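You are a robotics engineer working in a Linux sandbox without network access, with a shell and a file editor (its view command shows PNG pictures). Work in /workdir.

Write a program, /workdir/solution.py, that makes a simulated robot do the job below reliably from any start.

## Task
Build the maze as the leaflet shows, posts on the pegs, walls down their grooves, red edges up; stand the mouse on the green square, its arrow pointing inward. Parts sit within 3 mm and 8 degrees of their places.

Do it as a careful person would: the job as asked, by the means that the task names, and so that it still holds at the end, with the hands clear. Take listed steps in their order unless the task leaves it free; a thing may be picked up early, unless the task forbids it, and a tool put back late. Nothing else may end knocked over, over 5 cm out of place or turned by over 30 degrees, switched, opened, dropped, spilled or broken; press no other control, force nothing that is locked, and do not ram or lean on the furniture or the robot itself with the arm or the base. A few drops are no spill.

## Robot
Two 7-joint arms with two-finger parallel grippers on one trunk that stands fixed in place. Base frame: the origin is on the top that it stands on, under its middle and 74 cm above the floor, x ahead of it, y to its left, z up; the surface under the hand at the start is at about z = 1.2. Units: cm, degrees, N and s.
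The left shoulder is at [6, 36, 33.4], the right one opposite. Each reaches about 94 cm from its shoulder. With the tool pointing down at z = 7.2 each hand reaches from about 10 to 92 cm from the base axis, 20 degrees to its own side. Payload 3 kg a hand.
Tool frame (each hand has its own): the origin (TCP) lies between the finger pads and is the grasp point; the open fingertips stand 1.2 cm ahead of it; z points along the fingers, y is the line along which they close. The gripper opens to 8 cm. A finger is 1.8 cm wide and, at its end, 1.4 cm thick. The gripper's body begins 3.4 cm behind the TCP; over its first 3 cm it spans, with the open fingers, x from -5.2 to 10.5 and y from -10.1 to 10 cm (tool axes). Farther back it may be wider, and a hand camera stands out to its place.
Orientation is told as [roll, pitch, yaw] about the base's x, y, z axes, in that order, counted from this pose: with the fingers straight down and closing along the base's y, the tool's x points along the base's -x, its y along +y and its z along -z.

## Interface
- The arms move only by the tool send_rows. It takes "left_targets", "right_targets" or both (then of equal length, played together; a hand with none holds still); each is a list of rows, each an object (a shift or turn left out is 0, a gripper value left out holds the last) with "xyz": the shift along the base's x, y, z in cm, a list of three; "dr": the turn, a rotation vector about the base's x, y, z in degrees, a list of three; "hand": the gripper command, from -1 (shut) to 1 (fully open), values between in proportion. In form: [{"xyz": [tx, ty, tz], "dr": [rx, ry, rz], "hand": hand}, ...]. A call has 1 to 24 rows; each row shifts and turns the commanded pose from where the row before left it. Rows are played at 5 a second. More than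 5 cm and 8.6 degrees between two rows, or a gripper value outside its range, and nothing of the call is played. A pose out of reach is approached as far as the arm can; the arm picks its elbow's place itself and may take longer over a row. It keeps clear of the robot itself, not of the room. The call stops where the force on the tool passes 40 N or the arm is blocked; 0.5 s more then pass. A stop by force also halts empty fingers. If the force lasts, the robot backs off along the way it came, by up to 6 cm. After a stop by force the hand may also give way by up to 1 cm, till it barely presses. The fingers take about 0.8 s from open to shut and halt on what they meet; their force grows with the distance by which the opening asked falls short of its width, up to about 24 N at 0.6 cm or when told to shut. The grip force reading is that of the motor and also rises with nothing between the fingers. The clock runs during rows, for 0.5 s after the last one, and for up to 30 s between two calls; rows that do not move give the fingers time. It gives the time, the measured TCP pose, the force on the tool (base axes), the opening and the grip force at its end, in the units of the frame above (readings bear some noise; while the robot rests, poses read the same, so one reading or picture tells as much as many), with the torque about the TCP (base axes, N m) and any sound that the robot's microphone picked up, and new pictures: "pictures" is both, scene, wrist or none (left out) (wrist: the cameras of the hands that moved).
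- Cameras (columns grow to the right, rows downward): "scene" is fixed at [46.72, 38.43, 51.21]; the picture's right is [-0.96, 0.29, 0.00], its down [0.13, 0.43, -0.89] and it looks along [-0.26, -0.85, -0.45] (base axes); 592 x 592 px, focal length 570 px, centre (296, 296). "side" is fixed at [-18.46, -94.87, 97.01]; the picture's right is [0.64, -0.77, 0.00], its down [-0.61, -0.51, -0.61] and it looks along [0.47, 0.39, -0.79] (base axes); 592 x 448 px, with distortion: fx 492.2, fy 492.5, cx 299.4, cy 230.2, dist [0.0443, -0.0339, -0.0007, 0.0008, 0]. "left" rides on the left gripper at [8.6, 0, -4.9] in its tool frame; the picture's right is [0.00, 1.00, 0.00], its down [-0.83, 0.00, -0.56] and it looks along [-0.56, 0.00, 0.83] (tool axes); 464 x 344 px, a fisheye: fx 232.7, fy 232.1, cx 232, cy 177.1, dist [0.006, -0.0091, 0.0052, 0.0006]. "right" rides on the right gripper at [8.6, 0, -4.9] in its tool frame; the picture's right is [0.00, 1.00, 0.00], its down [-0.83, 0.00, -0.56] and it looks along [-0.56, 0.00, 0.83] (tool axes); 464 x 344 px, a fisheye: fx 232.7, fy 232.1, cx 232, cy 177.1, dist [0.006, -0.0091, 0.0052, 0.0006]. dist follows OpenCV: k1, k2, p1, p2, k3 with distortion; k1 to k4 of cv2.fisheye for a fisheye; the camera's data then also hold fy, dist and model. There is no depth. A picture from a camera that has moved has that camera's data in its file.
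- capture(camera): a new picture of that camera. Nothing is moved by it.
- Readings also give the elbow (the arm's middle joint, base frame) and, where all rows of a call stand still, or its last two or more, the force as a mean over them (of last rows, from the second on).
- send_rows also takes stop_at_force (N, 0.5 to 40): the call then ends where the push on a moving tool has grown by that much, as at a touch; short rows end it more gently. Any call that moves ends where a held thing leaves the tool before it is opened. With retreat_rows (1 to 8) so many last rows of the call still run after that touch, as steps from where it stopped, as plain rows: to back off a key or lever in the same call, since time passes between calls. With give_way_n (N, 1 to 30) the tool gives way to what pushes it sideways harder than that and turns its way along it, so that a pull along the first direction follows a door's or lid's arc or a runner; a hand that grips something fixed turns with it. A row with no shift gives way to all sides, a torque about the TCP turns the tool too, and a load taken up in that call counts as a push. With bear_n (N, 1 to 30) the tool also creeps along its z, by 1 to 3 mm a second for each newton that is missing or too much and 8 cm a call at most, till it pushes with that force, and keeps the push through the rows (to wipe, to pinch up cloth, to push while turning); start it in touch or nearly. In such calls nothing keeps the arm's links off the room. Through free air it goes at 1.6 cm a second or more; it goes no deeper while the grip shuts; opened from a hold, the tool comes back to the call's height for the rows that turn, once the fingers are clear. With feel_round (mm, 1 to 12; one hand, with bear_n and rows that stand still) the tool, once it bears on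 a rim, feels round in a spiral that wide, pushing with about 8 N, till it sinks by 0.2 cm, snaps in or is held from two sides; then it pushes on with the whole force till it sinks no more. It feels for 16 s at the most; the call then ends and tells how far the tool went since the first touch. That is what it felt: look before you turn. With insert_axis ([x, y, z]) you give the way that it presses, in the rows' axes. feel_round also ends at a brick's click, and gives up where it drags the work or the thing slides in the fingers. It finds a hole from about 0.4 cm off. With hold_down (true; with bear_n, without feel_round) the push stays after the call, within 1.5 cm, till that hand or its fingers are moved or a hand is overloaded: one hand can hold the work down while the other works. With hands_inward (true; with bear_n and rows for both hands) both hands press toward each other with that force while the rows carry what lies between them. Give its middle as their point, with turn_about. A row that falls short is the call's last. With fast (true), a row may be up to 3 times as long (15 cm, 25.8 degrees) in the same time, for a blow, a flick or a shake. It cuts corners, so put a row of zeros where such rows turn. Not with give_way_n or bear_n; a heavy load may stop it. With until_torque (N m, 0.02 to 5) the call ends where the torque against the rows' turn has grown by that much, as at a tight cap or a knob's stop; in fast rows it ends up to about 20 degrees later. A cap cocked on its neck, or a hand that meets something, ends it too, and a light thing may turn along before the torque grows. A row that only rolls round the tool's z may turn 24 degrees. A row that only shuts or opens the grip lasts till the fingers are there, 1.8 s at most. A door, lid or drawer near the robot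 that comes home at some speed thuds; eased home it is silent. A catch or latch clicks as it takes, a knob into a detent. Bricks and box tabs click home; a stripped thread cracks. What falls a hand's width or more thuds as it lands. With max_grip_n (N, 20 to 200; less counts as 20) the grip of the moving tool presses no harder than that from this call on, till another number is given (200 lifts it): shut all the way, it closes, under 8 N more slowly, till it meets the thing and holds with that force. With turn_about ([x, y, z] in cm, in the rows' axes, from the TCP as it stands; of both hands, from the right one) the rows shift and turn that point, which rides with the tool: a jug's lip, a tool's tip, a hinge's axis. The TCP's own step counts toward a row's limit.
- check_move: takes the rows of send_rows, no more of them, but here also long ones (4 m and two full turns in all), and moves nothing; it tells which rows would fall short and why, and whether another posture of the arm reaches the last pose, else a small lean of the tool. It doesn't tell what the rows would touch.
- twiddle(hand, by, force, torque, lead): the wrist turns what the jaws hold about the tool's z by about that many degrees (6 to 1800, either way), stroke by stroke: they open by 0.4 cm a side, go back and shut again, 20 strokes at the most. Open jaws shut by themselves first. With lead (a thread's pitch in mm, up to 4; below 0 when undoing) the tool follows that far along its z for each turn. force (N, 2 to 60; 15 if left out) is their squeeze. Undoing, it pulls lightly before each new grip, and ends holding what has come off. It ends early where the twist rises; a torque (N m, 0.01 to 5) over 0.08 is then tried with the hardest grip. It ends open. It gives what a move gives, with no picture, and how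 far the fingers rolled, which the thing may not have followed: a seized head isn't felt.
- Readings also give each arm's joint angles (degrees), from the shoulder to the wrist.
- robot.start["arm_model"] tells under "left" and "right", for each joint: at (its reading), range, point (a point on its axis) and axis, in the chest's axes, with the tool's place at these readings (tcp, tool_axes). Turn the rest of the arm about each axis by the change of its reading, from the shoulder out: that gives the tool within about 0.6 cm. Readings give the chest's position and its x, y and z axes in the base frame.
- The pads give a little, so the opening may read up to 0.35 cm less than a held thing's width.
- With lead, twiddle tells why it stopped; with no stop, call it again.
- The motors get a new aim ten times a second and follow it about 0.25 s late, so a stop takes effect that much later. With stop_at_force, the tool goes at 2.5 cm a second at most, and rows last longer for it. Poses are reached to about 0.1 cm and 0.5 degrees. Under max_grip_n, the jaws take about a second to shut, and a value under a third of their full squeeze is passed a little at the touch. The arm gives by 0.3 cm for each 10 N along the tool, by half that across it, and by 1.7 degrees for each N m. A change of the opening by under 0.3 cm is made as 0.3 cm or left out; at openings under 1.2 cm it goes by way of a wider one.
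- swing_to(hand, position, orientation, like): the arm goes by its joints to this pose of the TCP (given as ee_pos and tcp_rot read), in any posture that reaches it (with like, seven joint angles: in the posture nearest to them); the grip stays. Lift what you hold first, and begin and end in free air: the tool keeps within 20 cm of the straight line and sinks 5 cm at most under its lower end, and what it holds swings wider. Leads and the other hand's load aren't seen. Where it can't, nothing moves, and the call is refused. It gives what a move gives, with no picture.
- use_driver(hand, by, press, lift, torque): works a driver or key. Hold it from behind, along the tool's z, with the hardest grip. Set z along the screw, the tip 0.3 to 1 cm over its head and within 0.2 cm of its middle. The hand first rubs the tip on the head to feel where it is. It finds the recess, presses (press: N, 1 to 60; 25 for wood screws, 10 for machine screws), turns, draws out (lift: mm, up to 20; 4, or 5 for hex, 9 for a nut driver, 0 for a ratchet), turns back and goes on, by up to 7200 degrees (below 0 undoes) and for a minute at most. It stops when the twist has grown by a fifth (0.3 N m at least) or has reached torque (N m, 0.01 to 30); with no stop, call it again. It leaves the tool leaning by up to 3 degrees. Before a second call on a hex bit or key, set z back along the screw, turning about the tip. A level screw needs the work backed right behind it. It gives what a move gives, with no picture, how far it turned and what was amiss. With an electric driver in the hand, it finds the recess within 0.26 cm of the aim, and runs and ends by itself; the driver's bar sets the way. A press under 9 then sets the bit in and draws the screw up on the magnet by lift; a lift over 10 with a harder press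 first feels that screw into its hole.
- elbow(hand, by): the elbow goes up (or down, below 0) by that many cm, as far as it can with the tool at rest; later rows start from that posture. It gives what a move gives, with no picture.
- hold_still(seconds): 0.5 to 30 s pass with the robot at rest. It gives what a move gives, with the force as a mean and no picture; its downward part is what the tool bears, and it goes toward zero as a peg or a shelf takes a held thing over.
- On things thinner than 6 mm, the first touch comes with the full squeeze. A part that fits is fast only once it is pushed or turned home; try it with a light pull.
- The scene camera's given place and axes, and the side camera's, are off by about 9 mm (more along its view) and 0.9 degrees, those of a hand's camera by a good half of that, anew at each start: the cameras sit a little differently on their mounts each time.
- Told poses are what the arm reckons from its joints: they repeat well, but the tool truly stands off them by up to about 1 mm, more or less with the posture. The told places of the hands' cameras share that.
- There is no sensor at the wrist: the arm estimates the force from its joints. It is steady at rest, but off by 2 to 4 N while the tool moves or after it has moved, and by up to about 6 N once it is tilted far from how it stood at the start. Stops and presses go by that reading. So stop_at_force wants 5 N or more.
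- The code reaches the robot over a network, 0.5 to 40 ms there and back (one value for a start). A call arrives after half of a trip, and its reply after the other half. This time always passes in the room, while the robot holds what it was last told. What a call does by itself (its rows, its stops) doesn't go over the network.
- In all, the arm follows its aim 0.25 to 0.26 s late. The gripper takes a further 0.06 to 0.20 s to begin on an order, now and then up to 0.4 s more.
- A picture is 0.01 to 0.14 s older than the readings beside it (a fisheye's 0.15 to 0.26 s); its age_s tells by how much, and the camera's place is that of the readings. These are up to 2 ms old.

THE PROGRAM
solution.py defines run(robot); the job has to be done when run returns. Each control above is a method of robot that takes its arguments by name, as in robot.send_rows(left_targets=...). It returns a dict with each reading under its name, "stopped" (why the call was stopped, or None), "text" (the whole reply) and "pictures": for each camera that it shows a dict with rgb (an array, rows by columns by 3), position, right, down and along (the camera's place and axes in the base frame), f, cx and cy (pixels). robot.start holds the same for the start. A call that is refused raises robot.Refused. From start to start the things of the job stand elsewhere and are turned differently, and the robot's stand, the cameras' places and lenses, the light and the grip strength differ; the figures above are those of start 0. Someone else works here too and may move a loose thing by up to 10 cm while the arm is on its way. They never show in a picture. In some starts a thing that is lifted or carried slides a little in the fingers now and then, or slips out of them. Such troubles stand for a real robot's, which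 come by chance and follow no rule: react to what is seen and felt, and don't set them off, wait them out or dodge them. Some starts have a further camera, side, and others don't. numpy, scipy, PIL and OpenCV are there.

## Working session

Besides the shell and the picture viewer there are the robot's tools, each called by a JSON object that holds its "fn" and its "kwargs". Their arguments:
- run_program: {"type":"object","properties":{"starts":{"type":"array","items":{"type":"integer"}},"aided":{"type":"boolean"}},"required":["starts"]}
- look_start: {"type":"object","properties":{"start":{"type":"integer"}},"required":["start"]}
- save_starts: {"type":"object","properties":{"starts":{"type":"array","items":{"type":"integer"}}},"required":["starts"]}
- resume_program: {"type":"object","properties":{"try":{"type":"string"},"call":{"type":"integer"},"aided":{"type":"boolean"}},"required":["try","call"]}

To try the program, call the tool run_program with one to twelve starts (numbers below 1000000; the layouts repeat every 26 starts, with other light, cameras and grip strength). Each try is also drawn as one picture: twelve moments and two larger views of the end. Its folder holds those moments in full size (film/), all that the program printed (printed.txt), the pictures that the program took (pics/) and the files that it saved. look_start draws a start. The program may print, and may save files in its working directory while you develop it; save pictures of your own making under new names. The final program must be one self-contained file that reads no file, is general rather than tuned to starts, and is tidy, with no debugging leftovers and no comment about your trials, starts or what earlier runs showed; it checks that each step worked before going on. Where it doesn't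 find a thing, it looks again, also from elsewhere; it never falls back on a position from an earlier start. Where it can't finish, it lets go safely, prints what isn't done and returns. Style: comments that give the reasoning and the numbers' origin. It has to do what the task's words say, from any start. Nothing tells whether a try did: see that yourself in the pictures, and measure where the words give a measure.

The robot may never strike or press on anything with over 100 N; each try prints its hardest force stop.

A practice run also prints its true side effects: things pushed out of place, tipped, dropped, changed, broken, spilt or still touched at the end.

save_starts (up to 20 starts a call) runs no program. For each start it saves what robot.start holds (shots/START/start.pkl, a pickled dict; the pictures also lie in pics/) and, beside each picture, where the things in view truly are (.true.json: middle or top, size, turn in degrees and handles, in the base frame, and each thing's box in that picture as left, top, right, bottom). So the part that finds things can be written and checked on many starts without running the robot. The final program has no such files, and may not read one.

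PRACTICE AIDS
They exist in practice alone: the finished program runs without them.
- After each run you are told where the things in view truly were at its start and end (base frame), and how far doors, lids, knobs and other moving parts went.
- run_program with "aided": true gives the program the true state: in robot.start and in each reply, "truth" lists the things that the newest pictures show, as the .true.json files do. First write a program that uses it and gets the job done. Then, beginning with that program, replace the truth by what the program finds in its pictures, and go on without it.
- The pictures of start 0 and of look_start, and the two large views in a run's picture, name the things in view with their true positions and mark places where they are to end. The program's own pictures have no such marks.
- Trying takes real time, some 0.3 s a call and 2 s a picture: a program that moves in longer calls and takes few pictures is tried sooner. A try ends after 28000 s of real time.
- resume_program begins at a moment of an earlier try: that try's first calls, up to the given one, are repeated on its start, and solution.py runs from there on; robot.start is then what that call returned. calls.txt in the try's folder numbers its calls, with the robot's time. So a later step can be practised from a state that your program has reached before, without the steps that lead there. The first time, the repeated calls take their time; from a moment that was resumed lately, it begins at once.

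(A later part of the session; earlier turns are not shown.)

```bash
cd /workdir; cat src/00*.py; cat src/40_arm.py src/50_room.py
```

```text
# ---------------------------------------------------------------------------
# An arm: its joints, its shape and its moves
# ---------------------------------------------------------------------------

class Failed(Exception):
    """A step did not work; the text says which."""


class Slipped(Failed):
    """A part has left the fingers at this pose."""

    def __init__(self, kind, frame):
        super().__init__(f'a {kind} slipped out of the fingers')
        self.kind, self.frame = kind, frame


class Held:
    """A part in a hand: its pose in the tool's frame, and the opening that the fingers read on it."""

    def __init__(self, kind, frame, width):
        self.kind, self.frame, self.width = kind, frame, width


def about(axis, angles):
    """Rotation matrices about y or z for an array of angles in radians."""
    cos, sin, zero = np.cos(angles), np.sin(angles), np.zeros_like(angles)
    rows = ([cos, -sin, zero, sin, cos, zero, zero, zero, zero + 1] if axis == 'z' else
            [cos, zero, sin, zero, zero + 1, zero, -sin, zero, cos])
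    return np.stack(rows, -1).reshape(-1, 3, 3)


def balls(xs, ys, zs, radius):
    return [(x, y, z, radius) for x in xs for y in ys for z in zs]


# The hand as balls (x, y, z, radius) in the tool's frame, from pictures of one hand by the other.
HAND = np.array(
    balls((-1.9, 1.9), np.linspace(-9.7, 9.7, 11), (-3.8,), 0.4)   # the body's lower edges
    + balls((-1.9, 1.9), (-9.7, 9.7), (-6,), 0.75)                 # its ends
    + balls((0,), np.linspace(-8, 8, 7), (-5.7, -8.6), 2.3)        # the body
    + balls((-5.1,), (-1.2, 1.2), (-4.7, -7.8), 0.4)               # the box on its back
    + [(9.3, 0, -6.2, 2.4), (5.5, 0, -7.6, 1.2)]                   # the camera on its stalk
    + [(0, 0, -13.5, 4.6), (0, -6.3, -13.5, 2.6), (0, 0, -19, 4.6), (0, 0, -23, 4.6)])  # the wrist


def finger_balls(opening):
    result = []
    for sign in (1, -1):
        for z, thick in ((1.0, 0.2), (1.0, 1.2), (0.2, 0.2), (0.2, 1.2), (-0.6, 0.2), (-0.6, 1.2), (-1.6, 1.8), (-2.6, 2.35)):
            result += balls((-0.7, 0, 0.7), (sign * (opening / 2 + thick),), (z,), 0.2)
    return np.array(result)


def part_balls(kind, frame):
    """A held part as balls; frame is its pose in the tool's frame."""
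    (half_x, half_y), radius = HALF[kind], 0.3
    result = np.array(balls(np.linspace(radius - half_x, half_x - radius, 2 + int(half_x)),
                            (radius - half_y, half_y - radius), (radius, TALL[kind] - radius), radius))
    result[:, :3] = apply(frame, result[:, :3])
    return result


class Arm:
    # Link lengths, as robot.start['arm_model'] tells them: shoulder to elbow, the
    # elbow's offset, elbow to wrist, the wrist's offset, wrist to TCP.
    UPPER, CROOK, FORE, OFFSET, HAND_LENGTH = 31.6, 8.25, 38.4, 8.8, 20.7
    # The balls of links(): wrist (2), forearm (4), elbow (3), upper arm (2), shoulder (2).
    LINK_RADII = np.array([4.8, 4.5, 3.5, 3.5, 6, 6, 5.7, 5.7, 5.7, 6, 6, 5.8, 5.8])

    def __init__(self, robot, side):
        self.robot, self.side, self.reading = robot, side, robot.start
        model = robot.start['arm_model'][side]
        self.shoulder = np.add(robot.start['chest position'], model['point'][0])
        self.range = np.array(model['range'])
        # The left arm counts its joints 1, 3, 5 and 7 the other way round.
        self.sense = np.where(np.arange(7) % 2, 1, np.sign(model['axis'][0][2]))
        self.told_mount = inv(self.tool) @ camera_pose(robot.start['pictures'][side])
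        self.mount = self.told_mount  # until the camera is calibrated
        self.held = None

    # -- readings --

    @property
    def tool(self):
        return (pose(place=self.reading[self.side + '_ee_pos'])
                @ turn('xyz', self.reading[self.side + '_tcp_rot']) @ DOWN)

    @property
    def joints(self):
        return np.array(self.reading[self.side + '_joint angles'])

    @property
    def opening(self):
        return self.reading[self.side + '_grip_width']

    def read(self, reading):
        self.reading = reading
        if self.held and self.opening < self.held.width - 0.5:
            lost, self.held = self.held, None
            log('SLIPPED', self) #DEV
            raise Slipped(lost.kind, self.tool @ lost.frame)

    def shape(self):
        """The hand, its fingers and what they hold, as balls."""
        return np.vstack([HAND, finger_balls(self.opening)] + ([part_balls(self.held.kind, self.held.frame)] if self.held else []))

    # -- kinematics --

    def links(self, postures):
        """For rows of joint angles: the tool's poses and the middles of the links' balls."""
        q = np.radians(np.atleast_2d(postures) * self.sense).T
        root = about('z', q[0])
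        upper = root @ about('y', q[1]) @ about('z', q[2])
        fore = upper @ about('y', q[3])
        wrist = fore @ about('z', q[4])
        hand = wrist @ about('y', q[5])
        elbow = self.shoulder + upper @ [self.CROOK, 0, self.UPPER]
        centre = elbow + fore @ [-self.CROOK, 0, self.FORE]
        tools = np.tile(np.eye(4), (q.shape[1], 1, 1))
        tools[:, :3, :3] = hand @ about('z', q[6])
        tools[:, :3, 3] = centre + hand @ [-self.OFFSET, 0, self.HAND_LENGTH]
        middles = ([centre + wrist @ at for at in ([0, 0, 0], [0, 7, 0], [0, 8, -9], [0, 6, -16], [0, 0, -24], [0, 0, -32])]
                   + [elbow + upper @ [0, y, 0] for y in (0, -5.5, 5.5)]
                   + [self.shoulder + upper @ [0, 0, z] for z in (22, 12)]
                   + [self.shoulder + root @ [0, y, 0] for y in (-7, 7)])
        return tools, np.stack(middles, 1)

    def postures(self, tool):
        """All postures that reach a pose, one for each degree of joint 7 and each branch."""
        q7 = np.radians(np.arange(*self.range[6]) * self.sense[6])
        hand = tool[:3, :3] @ about('z', -q7)
        back = (self.shoulder - tool[:3, 3]) @ hand + [-self.OFFSET, 0, self.HAND_LENGTH]
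        upper, fore = np.hypot(self.CROOK, self.UPPER), np.hypot(self.CROOK, self.FORE)
        found = []
        with np.errstate(invalid='ignore'):
            # The distance from wrist to shoulder sets the elbow, its direction joints 5 and 6.
            q4 = (np.arccos((norm(back) ** 2 - upper ** 2 - fore ** 2) / (2 * upper * fore))
                  + np.arctan2(self.CROOK, self.UPPER) + np.arctan2(self.CROOK, self.FORE))
            seen = -(about('y', -q4) @ [self.CROOK, 0, self.UPPER] + [-self.CROOK, 0, self.FORE])
            lean = np.arcsin(-back[:, 1] / seen[:, 0])
            for q5, side in itertools.product((lean, np.pi - lean), (1, -1)):
                q6 = np.arctan2(seen[:, 0] * np.cos(q5), seen[:, 2]) - np.arctan2(back[:, 0], back[:, 2])
                rest = hand @ about('y', -q6) @ about('z', -q5) @ about('y', -q4)
                found.append(np.c_[np.arctan2(side * rest[:, 1, 2], side * rest[:, 0, 2]), side * np.arccos(rest[:, 2, 2]),
                                   np.arctan2(side * rest[:, 2, 1], -side * rest[:, 2, 0]), q4, q5, q6, q7])
            found = np.degrees(np.vstack(found)) * self.sense
            found[:, :6] = (found[:, :6] + 180) % 360 - 180
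            # The elbow is straight at 27 degrees.
            return found[(self.play(found).min(1) > 1.5) & (found[:, 3] > 35)]

    def play(self, postures):
        """How far each joint is from its ends."""
        return np.minimum(postures - self.range[:, 0], self.range[:, 1] - postures)

    # -- moves --

    def rows_to(self, target, stride):
        """Rows along the straight line from the measured pose to target."""
        tool = self.tool
        way, swing = target[:3, 3] - tool[:3, 3], untwist(target @ inv(tool))[3:]
        count = int(np.ceil(max(norm(way) / stride, norm(swing) / min(8, 5 * stride), 1)))
        return [{'xyz': (way / count).tolist(), 'dr': (swing / count).tolist()}] * count

    def play_rows(self, rows, **options):
        """Tells whether all rows were played."""
        for first in range(0, len(rows), 24):
            self.read(self.robot.send_rows(**{self.side + '_targets': rows[first:first + 24]}, **options))
            log('rows', self) #DEV
            if self.reading['stopped']:
                return False
        return True

    def can_reach(self, target):
        """Whether the robot itself finds the straight move to a pose clear."""
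        row = {'xyz': (target[:3, 3] - self.tool[:3, 3]).tolist(), 'dr': untwist(target @ inv(self.tool))[3:].tolist()}
        text = self.robot.check_move(**{self.side + '_targets': [row]})['text']
        if 'short' in text: note('check_move:', text, self.joints.round().tolist(), target[:3, 3].round(1)) #DEV
        return 'short' not in text

    def move(self, target, stride=2.0, **options):
        """A straight move; tells whether it got there."""
        return (self.play_rows(self.rows_to(target, stride), **options)
                and norm(self.tool[:3, 3] - target[:3, 3]) < 0.5)

    def settle(self, target):
        """Moves on till the readings meet target as well as the joints' friction lets them."""
        for _ in range(3):
            if norm(self.tool[:3, 3] - target[:3, 3]) < 0.05 and norm(untwist(inv(self.tool) @ target)[3:]) < 0.35:
                break
            if not self.move(target, 1.0, stop_at_force=10):
                raise Failed('the hand was held up where it should be free')

    def rise(self, height):
        """Straight up till the TCP is this high."""
        for _ in range(3):
            if self.tool[2, 3] < height - 0.5:
                self.move(shift(z=height - self.tool[2, 3]) @ self.tool, 1.5)

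    def swing(self, posture):
        """Goes by the joints to a posture; tells whether the robot accepted that."""
        tool = self.links(posture)[0][0]
        angles = Rotation.from_matrix((tool @ DOWN)[:3, :3]).as_euler('xyz', degrees=True)
        try:
            self.read(self.robot.swing_to(hand=self.side, position=tool[:3, 3].tolist(),
                                          orientation=angles.tolist(), like=list(map(float, posture))))
        except self.robot.Refused:
            note('REFUSED swing', self.side, self.joints.round().tolist(), np.round(posture).tolist(), tool[:3, 3].round(1), angles.round()) #DEV
            return False
        log('swing(%d)' % np.abs(posture - self.joints).max(), self) #DEV
        if self.reading['stopped'] or norm(self.tool[:3, 3] - tool[:3, 3]) > 1:
            raise Failed(f'the {self.side} arm was stopped in a swing: {self.reading["stopped"]}')
        return True

    def jaws(self, opening):
        self.play_rows([{'hand': float(np.clip(opening / 4 - 1, -1, 1))}])

    def look(self):
        """A picture at rest: it is up to 0.26 s old, and the arm follows its aim as late."""
        self.read(self.robot.hold_still(seconds=0.5))
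        picture = self.robot.capture(camera=self.side)['pictures'][self.side]
        view = View(picture, camera_pose(picture) @ inv(self.told_mount), self.mount, self.opening)
        keep(view, picture, self) #DEV
        return view


# ---------------------------------------------------------------------------
# What is in the way, and ways round it
# ---------------------------------------------------------------------------

# The robot's camera mast (foot, plate and leaning pole) and the back of an arm's base.
MAST = [(np.eye(4), (-3.5, -3.5, 0), (3.5, 3.5, 8.5)), (np.eye(4), (-12, -2.9, 8.5), (7.2, 2.9, 10.5)),
        (shift(z=9) @ turn('y', -10), (-2.5, -2.5, 0), (2.5, 2.5, 90))]
BASE_BACK = (-15.5, -9.5, 0), (-4, 9.5, 7)
# Upright columns as the robot reckons them (felt out with check_move): radius, top.
MAST_FOOT, BASE_FOOT, BASE_NECK = (5.0, 3.5), (7.9, 14.0), (6.0, 33.4)
# The board is screwed to a bench that stands in a corner of the room.
BOARD_AHEAD = 36.0                   # of the robot, give or take 2 cm
BENCH_BACK, BENCH_END = 39.0, -62.0  # from the board's middle
OTHER_KIT = (5, 66, 0), (BENCH_BACK, 150, 27)  # further along the bench, with a leaflet of its own
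# The leaflet leans back by 30 degrees; its frame lies in the middle of its lower edge.
LEAFLET_LEAN, LEAFLET_HALF, LEAFLET_LENGTH = 30.0, 21.5, 30.0
LEAFLET_FOOT = 18.0  # behind the board's middle, give or take a few cm


class Loose:
    """A part that is not built in yet."""

    def __init__(self, kind, frame, seen_from=np.inf):
        self.kind, self.frame, self.seen_from = kind, frame, seen_from


def nearest_alike(kind, frame, other):
    """Of the poses in which a part looks as it does at frame, the one turned least from other."""
    return min((frame @ turn('z', angle) for angle in ALIKE[kind]), key=lambda each: norm(untwist(inv(other) @ each)[3:]))


class Room:
    """What is known to be where."""

    def __init__(self, arms):
        self.arms = arms
        self.board = None
        self.leaflet = None
        self.built = {}  # slot: its part's pose in the board's frame
        self.loose = []

    def things(self, without=()):
        """The board and all parts as boxes, but for the given slots and loose parts."""
        if self.board is None:
            return []
        half_x, half_y = 1.5 * PITCH + 1, 2 * PITCH + 1
        boxes = [(self.board, (-half_x, -half_y, 0), (half_x, half_y, FLOOR))]
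        boxes += [box_of(slot[0], self.board @ seat(slot)) for slot in RIM + list(self.built) if slot not in without]
        boxes += [(self.board @ seat(slot), (-PEG[0], -PEG[0], 0), (PEG[0], PEG[0], PEG[1])) for slot in LEAFLET[0]]
        return boxes + [box for part in self.loose if part not in without for box in solids(part.kind, part.frame)]

    def easel(self):
        """The leaflet's stand as a box; as wide as it may be while its place is not known."""
        frame, half = self.leaflet, LEAFLET_HALF
        if frame is None:
            frame, half = ((shift(x=BOARD_AHEAD + LEAFLET_FOOT - 3), 200) if self.board is None else
                           (self.board @ shift(x=LEAFLET_FOOT - 1), LEAFLET_HALF + 6))
        return frame @ turn('y', LEAFLET_LEAN), (0, -half, 0), (16, half, LEAFLET_LENGTH)

    def blockers(self, looking):
        """The big things that may stand between an arm's camera and the table, as boxes."""
        boxes = MAST + [self.easel()]
        for arm in self.arms:
            boxes += [(shift(*arm.shoulder[:2]), (-6.5, -6.5, 0), (6.5, 6.5, arm.shoulder[2])), (shift(*arm.shoulder[:2]), *BASE_BACK)]
            middles = arm.links(arm.joints)[1][0]
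            boxes += [(pose(place=middle), (-0.8 * radius,) * 3, (0.8 * radius,) * 3) for middle, radius in zip(middles, Arm.LINK_RADII)]
        if looking.held:
            boxes.append(box_of(looking.held.kind, looking.tool @ looking.held.frame))
        return boxes

    def on_table(self, frame):
        """Whether a place is on the bench near the board, but not on the board or under the leaflet."""
        x, y, _ = (inv(self.board) @ frame)[:3, 3]
        on_board = abs(x) < 1.5 * PITCH + 1.3 and abs(y) < 2 * PITCH + 1.3
        under_leaflet = Boxes([self.easel()]).distance(frame[:3, 3] + Z) < 0
        return -45 < x < BENCH_BACK and BENCH_END < y < -BENCH_END and not on_board and not under_leaflet

    def parked(self, arm):
        """A high posture, turned to the arm's own side as far as the room's wall lets it."""
        options = np.array([[q1, -25, 0, 120, 0, 85, np.clip(q1, -45, 0)] for q1 in range(-70, 1, 10)], float)
        end = -50 if self.board is None else self.board[1, 3] + BENCH_END
        return options[np.argmax(arm.links(options)[0][:, 1, 3] > end + 15)]


class Space:
    """The free space of one arm, with the other in a given posture.

    Gaps are what is left beyond a margin. The robot stops by itself 2 cm short of its
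    own body; the room's walls and the leaflet are known to about half of 1 cm."""
    OWN_MARGIN, ROOM_MARGIN = 2.0, 1.0

    def __init__(self, room, arm, other_posture, without=()):
        self.room, self.arm = room, arm
        other = next(each for each in room.arms if each is not arm)
        tools, middles = other.links(other_posture)
        self.other = (np.vstack([middles[0], apply(tools[0], [(0, -6, -5), (0, 6, -5), (9, 0, -6), (0, 0, -14), (0, 0, -22)])]),
                      np.r_[Arm.LINK_RADII, 7, 7, 3, 7, 5])
        self.columns = [(np.zeros(2), *MAST_FOOT)] + [(each.shoulder[:2], *size) for each in room.arms for size in (BASE_FOOT, BASE_NECK)]
        self.backs = Boxes((shift(*each.shoulder[:2]), *BASE_BACK) for each in room.arms)
        self.furniture = Boxes(MAST + [room.easel()] + ([] if room.board is None else [(room.board, *OTHER_KIT)]))
        self.things = Boxes(room.things(without))

    def _gap(self, points, radii):
        own = np.minimum(self.backs.distance(points), (norm(points[..., None, :] - self.other[0]) - self.other[1]).min(-1))
        for middle, radius, top in self.columns:
            across, over = norm(points[..., :2] - middle) - radius, points[..., 2] - top
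            own = np.minimum(own, np.where(over > 0, np.hypot(np.maximum(across, 0), over), across))
        x, y = (BOARD_AHEAD - 3, -np.inf) if self.room.board is None else self.room.board[:2, 3]
        room = np.minimum(self.furniture.distance(points), np.minimum(x + BENCH_BACK - points[..., 0], points[..., 1] - y - BENCH_END))
        return (np.minimum(own - self.OWN_MARGIN, room - self.ROOM_MARGIN) - radii).min(-1)

    def hand_gaps(self, tools, shape):
        """For poses of the tool: the gaps of these balls to the big things, and to the table and the parts."""
        points = np.einsum('nij,kj->nki', tools[:, :3, :3], shape[:, :3]) + tools[:, None, :3, 3]
        low = points[..., 2] - shape[:, 3]
        near = low < FLOOR + HEIGHT + 4
        low[near] = np.minimum(low, 4)[near].clip(max=self.things.distance(points[near]) - np.broadcast_to(shape[:, 3], near.shape)[near])
        return self._gap(points, shape[:, 3]), low.min(-1)

    def link_gaps(self, postures):
        """The gaps of the arm's links, and of its wrist and hand to its own shoulder."""
        tools, middles = self.arm.links(postures)
        radii = Arm.LINK_RADII
        gap = np.minimum(self._gap(middles[:, :10], radii[:10]), (middles[:, :10, 2] - radii[:10]).min(1) - 7)
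        hand = np.einsum('nij,kj->nki', tools[:, :3, :3], HAND[-24:, :3]) + tools[:, None, :3, 3]
        front, front_radii = np.concatenate([middles[:, :3], hand], 1), np.r_[radii[:3], HAND[-24:, 3]]
        own = norm(front[:, :, None] - middles[:, None, 10:]) - front_radii[:, None] - radii[10:]
        return np.minimum(gap, own.min((1, 2)) - self.OWN_MARGIN)

    def postures(self, tool):
        """The clear postures at a pose, and how awkward each is (about 1 for each fault)."""
        postures = self.arm.postures(tool)
        gap = self.link_gaps(postures)
        postures, gap = postures[gap > 0], gap[gap > 0]
        middles = self.arm.links(postures)[1]
        plane = np.cross(middles[:, 0] - self.arm.shoulder, Z)
        elbow_out = np.abs(((middles[:, 6] - self.arm.shoulder) * plane).sum(1)) / norm(plane)
        return postures, ((np.maximum(1 - self.arm.play(postures) / 15, 0) ** 2).sum(1) + elbow_out / 40
                          + np.maximum(1 - gap / 3, 0) + np.maximum(55 - postures[:, 3], 0) / 15
                          + np.maximum(30 - middles[:, 6, 2], 0) / 5 + (np.abs(postures[:, 4]) > 120))

    def descent(self, tools, shape, least=0.15):
        """For a line of poses from the lowest up: how awkward they are, and the
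        postures at the highest from which the arm can follow them, best first."""
        big, small = self.hand_gaps(np.array(tools), shape)
        if big.min() < 0 or small.min() < least:
            return np.inf, []
        postures, cost = self.postures(tools[0])
        for tool in tools[1:]:
            higher, higher_cost = self.postures(tool)
            change = np.abs(higher[:, None] - postures).max(-1)
            total = np.where(change < 30, np.maximum(cost, higher_cost[:, None]) + change / 100, np.inf).min(1, initial=np.inf)
            postures, cost = higher[total < np.inf], total[total < np.inf]
        if not len(postures):
            return np.inf, []
        order = np.argsort(cost)
        order = order[cost[order] < cost.min() + 0.5]
        return cost.min() + max(1 - big.min() / 2, 0) + max(1 - small.min() / 0.6, 0), postures[order]

    def route(self, start, goal, shape, detour=0):
        """Postures through which the arm swings clear from start to goal, or None.

        swing_to goes straight by the joints as long as the tool keeps within 20 cm of
        its line and sinks less than 5 cm, so longer legs are cut in halves."""
        def gaps(postures):
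            big, small = self.hand_gaps(self.arm.links(postures)[0], shape)
            return np.minimum(big, self.link_gaps(postures)), small

        def line(first, last):
            return np.linspace(first, last, 3 + int(np.abs(last - first).max() / 3))

        def clear(first, last):
            big, small = gaps(line(first, last))
            return big.min() > min(ends[0].min(), 2) - 0.3 and small.min() > min(ends[1].min(), 3) - 0.3

        def legs(first, last):
            places = self.arm.links(line(first, last))[0][:, :3, 3]
            astray = norm(places - np.linspace(places[0], places[-1], len(places))).max()
            if astray < 16 and places[:, 2].min() > min(places[0, 2], places[-1, 2]) - 3:
                return [last]
            return legs(first, (first + last) / 2) + legs((first + last) / 2, last)

        ends = gaps(np.array([start, goal]))
        if not detour and clear(start, goal):
            return legs(start, goal)
        dice = np.random.default_rng(detour)
        for spread, count in itertools.product((8, 16, 30, 50), (1, 2)):
            for _ in range(40):
                vias = np.linspace(start, goal, count + 2)[1:-1] + dice.normal(0, spread, 7) + dice.normal(0, spread / 2, (count, 7))
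                path = [start, *np.clip(vias, self.arm.range[:, 0] + 8, self.arm.range[:, 1] - 8), goal]
                if np.min(path, 0)[3] > 35 and gaps(np.array(path[1:-1]))[0].min() > 1 and all(map(clear, path, path[1:])):
                    return sum(map(legs, path, path[1:]), [])
        return Nonecat: 'src/00*.py': No such file or directory
```

```bash
cd /workdir; cat src/60_sight.py src/70_survey.py
```

```text
# ---------------------------------------------------------------------------
# Finding things in a picture
# ---------------------------------------------------------------------------

LEVEL = np.array([1, 1, 0.01, 0.01, 0.01, 10])  # how a part that stands on the table may lie off a guess


def find_board(view):
    """The board's pose, guessed from its two printed squares and fitted by its edges; or None."""
    (red, green, blue), hue = view.rgb.astype(float).transpose(2, 0, 1), view.channels[RED]
    yellow = (hue < -15) & (green < red) & (blue < 0.35 * green)
    masks = (hue < -40) & (green > 1.2 * red), cv2.dilate(yellow.astype(np.uint8), np.ones((3, 3))) > 0
    starts, goals = ([frame[:3, 3] + FLOOR * Z for frame, length, width in view.patches(mask, FLOOR)
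                      if SQUARE < width and length < 3 * SQUARE] for mask in masks)
    eye, across = view.camera[:3, 3], node(*CHEQUERED_CELL) - node(*GREEN_CELL)
    for start, goal in itertools.product(starts, goals):
        # The known distance of the squares makes up for the camera's uncertain height.
        scale = norm(across) / norm(goal - start)
        if abs(scale - 1) < 0.15:
            yaw = np.degrees(np.arctan2(*(goal - start)[1::-1]) - np.arctan2(*across[1::-1]))
            guess = pose(place=eye + ((start + goal) / 2 - eye) * scale - FLOOR * Z) @ turn('z', yaw)
            board, share = fit(view, BOARD_EDGES, guess, [1, 1, 1, 1.5, 1.5, 2], (6, 4, 3, 2, 2), rim_boxes(guess))
            note('board share', share, untwist(board).round(2)) #DEV
            if share > 0.55:
                return board
    return None


def rim_boxes(board):
    return [box_of(slot[0], board @ seat(slot)) for slot in RIM]


def fit_standing(view, kind, guess, blockers):
    """The pose of a part that stands near guess, and the share of its top's edges that agree."""
    return fit(view, TOP_EDGES[kind], guess, LEVEL, (max(2, 0.35 * view.scale(guess)), 2, 2), blockers)


def outline(kind, frame, margin=0.0):
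    """Points round the top of a part."""
    half_x, half_y = np.add(HALF[kind], margin)
    return apply(frame, [(x * half_x, y * half_y, TALL[kind]) for x in (-1, -0.5, 0, 0.5, 1) for y in (-1, 1)])


def guess_standing(view):
    """Red patches of a cap's size, and red marks beside a blue patch, as (kind, poses to try)."""
    red, _, blue = cv2.GaussianBlur(view.rgb, (0, 0), 0.8).astype(float).transpose(2, 0, 1)
    noses = [frame for frame, length, width in view.patches(blue > 1.4 * red + 6, 0.5) if 1.5 < width and length < 8]
    for frame, length, width in view.patches(view.reds, TALL['mouse']):
        for nose in noses:
            if 0.7 < width and length < 2.8 and 1.2 < apart(frame, nose) < 3.6:
                yaw = np.degrees(np.arctan2(*(nose - frame)[1::-1, 3]))
                yield 'mouse', [flat(*frame[:2, 3], yaw + more) @ shift(x=-BLOCK_AT) for more in (0, -20, 20)]
    for frame, length, width in view.patches(view.reds, HEIGHT):
        blur = 2 / view.scale(frame)
        if 7 < length < 9.5 + blur and width < 1.7 + blur:
            yield 'wall', [frame]
        elif 1.0 < width and length < 2.4 + blur:
            yield 'post', [frame @ turn('z', yaw) for yaw in (0, 30, 60)]  # too small for its patch to tell its turn


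def find_standing(view, wanted, blockers):
    """The parts that stand on the table, in full view at places that are wanted, as (kind, pose)."""
    found = []
    for kind, guesses in guess_standing(view):
        # The mouse's arrow, or a piece of a wall's cap, must not pass for a post.
        taken = Boxes(box_of(*each) for each in found).distance(guesses[0][:3, 3] + Z) < 0.3
        margin = 0.3 if kind == 'post' else -1.0 if kind == 'mouse' else -0.3
        if not taken and wanted(guesses[0]) and view.shows(outline(kind, guesses[0], margin), blockers).all():
            frame, share = max((fit_standing(view, kind, guess, blockers) for guess in guesses), key=lambda result: result[1])
            note('  seen', kind, frame[:2, 3].round(2), round(yaw_of(frame), 1), round(share, 2)) #DEV
            if share > 0.6:
                found.append((kind, frame))
    return found


def find_leaflet(view, board):
    """The leaflet's frame, from where its sides stand out against the wood; or None."""
    guess = board @ shift(x=LEAFLET_FOOT)
    lean, across, up = turn('y', LEAFLET_LEAN), np.arange(-32, 32, 0.2), np.linspace(2, 12, 11)
    pixels = view.project(apply(guess @ lean, [[(0, y, z) for y in across] for z in up]))
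    red, _, blue = view.sample(view.rgb, pixels).astype(float).transpose(2, 0, 1)
    paper = np.median(blue / (red + 1), 0)  # white, grey and black have twice the wood's share of blue
    span, rim = round(2 * LEAFLET_HALF / 0.2), 8
    step = np.convolve(paper, np.repeat([1, -1], rim), 'same')
    start = rim + np.argmax(step[rim:-span - rim] - step[span + rim:-rim])
    guess = guess @ shift(y=across[start] + LEAFLET_HALF)
    edges = moved(np.concatenate([edge(side * LEAFLET_HALF, Z, np.linspace(1, 13, 25), side, -X, NONE, PALE)
                                  for side in (Y, -Y)]), lean)
    frame, share = fit(view, edges, guess, [1, 1, 0.01, 0.01, 0.01, 1], (6, 4, 2, 2), rim_boxes(board))
    note('leaflet', untwist(inv(board) @ frame).round(2), round(share, 2)) #DEV
    return frame if share > 0.5 else None


def fit_held(view, held):
    """The pose of a held part in the tool's frame, and the share of its edges that agree.

    The pads leave it free only to slide along them and to swivel between them. Where it
    does not show as it was, it is sought lower down and swivelled, first by its top alone."""
    edges, top = (moved(each[held.kind], held.frame) for each in (ALL_EDGES, TOP_EDGES))
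    results = [fit(view, edges, view.tool, [0.06, 0.1, 0.06, 0.3, 0.4, 0.3], (4, 3, 2, 2))]
    for drop, swivel in itertools.product((0, 0.6, 1.2), (0, -10, 10)):
        start = shift(z=-drop) @ view.tool @ turn('y', swivel)
        start, _ = fit(view, top, start, [0.5, 0.1, 0.5, 0.3, 5, 0.3], (12, 8, 4))
        frame, share = fit(view, edges, start, [0.3, 0.1, 0.3, 0.3, 5, 0.3], (4, 3, 2, 2))
        results.append((frame, share - 0.15))  # a freer fit always agrees a little better
    frame, share = max(results, key=lambda result: result[1])
    note('held', untwist(inv(view.tool @ held.frame) @ frame @ held.frame).round(2), round(share, 2), round(results[0][1], 2), 'SLID' * (frame is not results[0][0])) #DEV
    return inv(view.tool) @ frame @ held.frame, share


# ---------------------------------------------------------------------------
# Getting to know the bench
# ---------------------------------------------------------------------------

LOOK_DOWN = pose(np.array([Y, X, -Z]).T)  # a camera that looks straight down, as it does from an unturned hand


class Surveyor:
    """Moves the arms about and keeps the room's picture up to date."""

    def __init__(self, robot):
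        self.arms = [Arm(robot, 'right'), Arm(robot, 'left')]
        self.room = Room(self.arms)
        self.sightings = []  # (arm, its tool's pose, the board's pose in its camera's frame)

    def other(self, arm):
        return self.arms[arm is self.arms[0]]

    def space(self, arm, without=()):
        """The arm's free space once the other arm is parked."""
        return Space(self.room, arm, self.room.parked(self.other(arm)), without)

    def travel(self, arm, postures):
        """Swings to the nearest of these postures that there is a way to."""
        space = Space(self.room, arm, self.other(arm).joints)
        goals = sorted(postures, key=lambda goal: norm(goal - arm.joints))
        for attempt in range(6):
            # The robot may refuse a leg that seems clear: then another goal is tried, and a roundabout way.
            way = space.route(arm.joints, goals[5 * attempt % len(goals)], arm.shape(), detour=attempt // 2)
            if way and all(map(arm.swing, way)):
                return
        raise Failed(f'no clear way for the {arm.side} arm')

    def is_parked(self, arm):
        return np.abs(arm.joints - self.room.parked(arm)).max() < 12

    def park(self, arm):
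        if not self.is_parked(arm):
            self.travel(arm, [self.room.parked(arm)])

    def go(self, arm, postures):
        self.park(self.other(arm))
        self.travel(arm, postures)

    def outlooks(self, arm, point, distance, headings=range(0, 360, 30), leans=(0, 17, 34)):
        """The ways to look down at a point, as (cost, the tool's pose, postures), best first."""
        space, found = self.space(arm), []
        for heading, lean in itertools.product(headings, leans):
            tool = flat(*point[:2], heading) @ turn('y', -lean) @ shift(z=distance) @ LOOK_DOWN @ inv(arm.mount)
            cost, postures = space.descent([tool], arm.shape(), least=5)
            if cost < np.inf:
                found.append((cost + lean / 30 + norm(postures - arm.joints).min() / 100, tool, postures))
        return sorted(found, key=lambda option: option[0])

    def look_from(self, arm, postures):
        if arm.held is None and arm.opening > 4:
            arm.jaws(2)  # open fingers hide more
        self.go(arm, postures)
        return arm.look()

    # -- the board and the cameras --

    def locate_board(self):
        """Looks along the bench till the board shows."""
        for arm in self.arms:
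            # Up and back is away from the leaflet and the wall behind it, wherever they are.
            x, _, z = arm.tool[:3, 3]
            arm.move(shift(x=min(50 - x, 0), z=max(38 - z, 0)) @ arm.tool, 4)
        right, left = self.arms
        for arm, y in ((right, -25), (right, -45), (right, 0), (left, 25), (left, 0)):
            for _, _, postures in self.outlooks(arm, (BOARD_AHEAD, y), 48)[:1]:
                view = self.look_from(arm, postures)
                self.room.board = find_board(view)
                if self.room.board is not None:
                    self.record(arm, view, self.room.board)
                    return arm
        raise Failed('the board is not to be seen')

    def record(self, arm, view, board):
        """Takes in a sighting of the board and works out anew where the board is and how the cameras sit."""
        self.sightings.append((arm, view.tool, inv(view.camera) @ board))
        guess = self.room.board

        def unpack(x):
            return (flat(guess[0, 3] + x[0], guess[1, 3] + x[1], yaw_of(guess) + x[2]),
                    {each: each.told_mount @ twist(six) for each, six in zip(self.arms, x[3:].reshape(2, 6))})

        def misses(x):
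            # Told poses agree to about 0.04 cm and 0.1 degrees; a mount is off by about 0.6 cm and 0.6 degrees.
            found, mounts = unpack(x)
            return np.concatenate([untwist(inv(found) @ tool @ mounts[each] @ seen) / np.repeat([0.04, 0.1], 3)
                                   for each, tool, seen in self.sightings] + [x[3:] / 0.6])

        start = np.concatenate([np.zeros(3)] + [untwist(inv(each.told_mount) @ each.mount) for each in self.arms])
        result = least_squares(misses, start, loss='soft_l1', f_scale=2)
        self.room.board, mounts = unpack(result.x)
        note('adjust', untwist(self.room.board).round(3), result.x[3:].round(3), result.fun[-18:-12].round(1)) #DEV
        for each in self.arms:
            each.mount = mounts[each]
        view.mount = arm.mount

    def calibrated(self, arm):
        return sum(each is arm for each, _, _ in self.sightings) >= 3

    def calibrate(self, arm):
        """Three sightings of the board with the hand turned well apart fix a camera's mount."""
        tried = [tool for each, tool, _ in self.sightings if each is arm]
        while not self.calibrated(arm):
            middle = self.room.board[:2, 3]
            nearer = (arm.shoulder[:2] - middle) * max(1 - 65 / norm(arm.shoulder[:2] - middle), 0)
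            options = [(tool, postures) for _, tool, postures in self.outlooks(arm, middle + nearer, 32, leans=(17, 34) if tried else (0, 17))
                       if all(norm(untwist(inv(old) @ tool)[3:]) > 55 for old in tried)]
            if not options:
                raise Failed(f'the {arm.side} camera cannot be calibrated')
            tried.append(options[0][0])
            view = self.look_from(arm, options[0][1])
            board = find_board(view)
            if board is None:
                board = self.sight_board(arm, view, reach=6)
            if board is not None:
                self.record(arm, view, board)

    def sight_board(self, arm, view, reach=3, near=np.eye(4)):
        """The board's pose as this picture shows it, best around a place on the board; or None."""
        blockers = self.room.blockers(arm) + self.room.things()[1:]
        spread = np.repeat([0.1, 0.15], 3) * reach / 3
        frame, share = fit(view, moved(BOARD_EDGES, inv(near)), self.room.board @ near, spread, (reach, 3, 2, 2), blockers)
        note('sight board', round(share, 2), untwist(inv(self.room.board @ near) @ frame).round(3)) #DEV
        return frame @ inv(near) if share > 0.55 else None

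    def locate_leaflet(self, arm):
        for _, tool, postures in self.outlooks(arm, self.room.board[:2, 3] + (12, 0), 40, headings=(0, -20, 20), leans=(34,)):
            view = self.look_from(arm, postures)
            board = self.sight_board(arm, view)
            if board is not None:
                self.record(arm, view, board)
            self.room.leaflet = find_leaflet(view, self.room.board)
            if self.room.leaflet is not None:
                return

    # -- the loose parts --

    def observe(self, arm, view):
        """Brings the list of loose parts up to date with a picture."""
        eye, blockers = view.camera[:3, 3], self.room.blockers(arm)

        def wanted(frame):  # the steeper the view, the better it tells a place
            return self.room.on_table(frame) and apart(frame, view.camera) < 1.5 * eye[2]

        unseen = list(self.room.loose)
        for kind, frame in find_standing(view, wanted, blockers):
            distance = norm(frame[:3, 3] - eye)
            known = [part for part in unseen if part.kind == kind and apart(part.frame, frame) < 1.5]
            if not known:
                self.room.loose.append(Loose(kind, frame, distance))
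                note('new', kind, frame[:2, 3].round(1), round(yaw_of(frame))) #DEV
                continue
            part = known[0]
            unseen.remove(part)
            if distance < part.seen_from + 5 or apart(part.frame, frame) > distance / 40:
                part.frame, part.seen_from = nearest_alike(kind, frame, part.frame), distance
        for part in unseen:
            marks = apply(part.frame, [(BLOCK_AT * (part.kind == 'mouse'), y, TALL[part.kind]) for y in (-0.3, 0, 0.3)])
            if (wanted(part.frame) and view.shows(outline(part.kind, part.frame), blockers + self.room.things([part])[1:]).all()
                    and not view.sample(view.reds, view.project(marks)[None]).any()):
                self.room.loose.remove(part)
                note('gone', part.kind, part.frame[:2, 3].round(1)) #DEV

    def look_at(self, point, distance):
        """Looks down at a point with the arm that suits best."""
        options = [(cost + self.handicap(arm), arm, postures) for arm in self.arms
                   for cost, _, postures in self.outlooks(arm, point, distance)[:1]]
        if options:
            _, arm, postures = min(options, key=lambda option: option[0])
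            self.calibrate(arm)
            view = self.look_from(arm, postures)
            board = self.sight_board(arm, view)
            if board is not None and distance > 35:
                self.record(arm, view, board)
            self.observe(arm, view)

    def handicap(self, arm):
        """What it costs to get an arm ready."""
        return 0.6 * (not self.is_parked(self.other(arm))) + 0.8 * (not self.calibrated(arm))

    def missing(self):
        """How many of the parts still needed are not known to be anywhere."""
        needed = [slot[0] for step in LEAFLET for slot in step if slot not in self.room.built]
        known = [part.kind for part in self.room.loose] + [arm.held.kind for arm in self.arms if arm.held]
        return sum(max(needed.count(kind) - known.count(kind), 0) for kind in HALF)

    def survey(self, first=()):
        """Looks over the bench, from ever more places, till all parts are found."""
        x, y = self.room.board[:2, 3]
        places = ([(point, 30) for point in first] + [((x, y + side), 42) for side in (-33, 33)]
                  + [((x + ahead, y + side), 36) for ahead, side in ((-20, 30), (-20, -30), (-20, 0), (14, 36), (14, -36))]
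                  + [((x + ahead, y + side), 28) for ahead in (-26, -6, 16) for side in (-48, -28, 28, 48)])
        for point, distance in places:
            if not self.missing():
                break
            self.look_at(point, distance)
```

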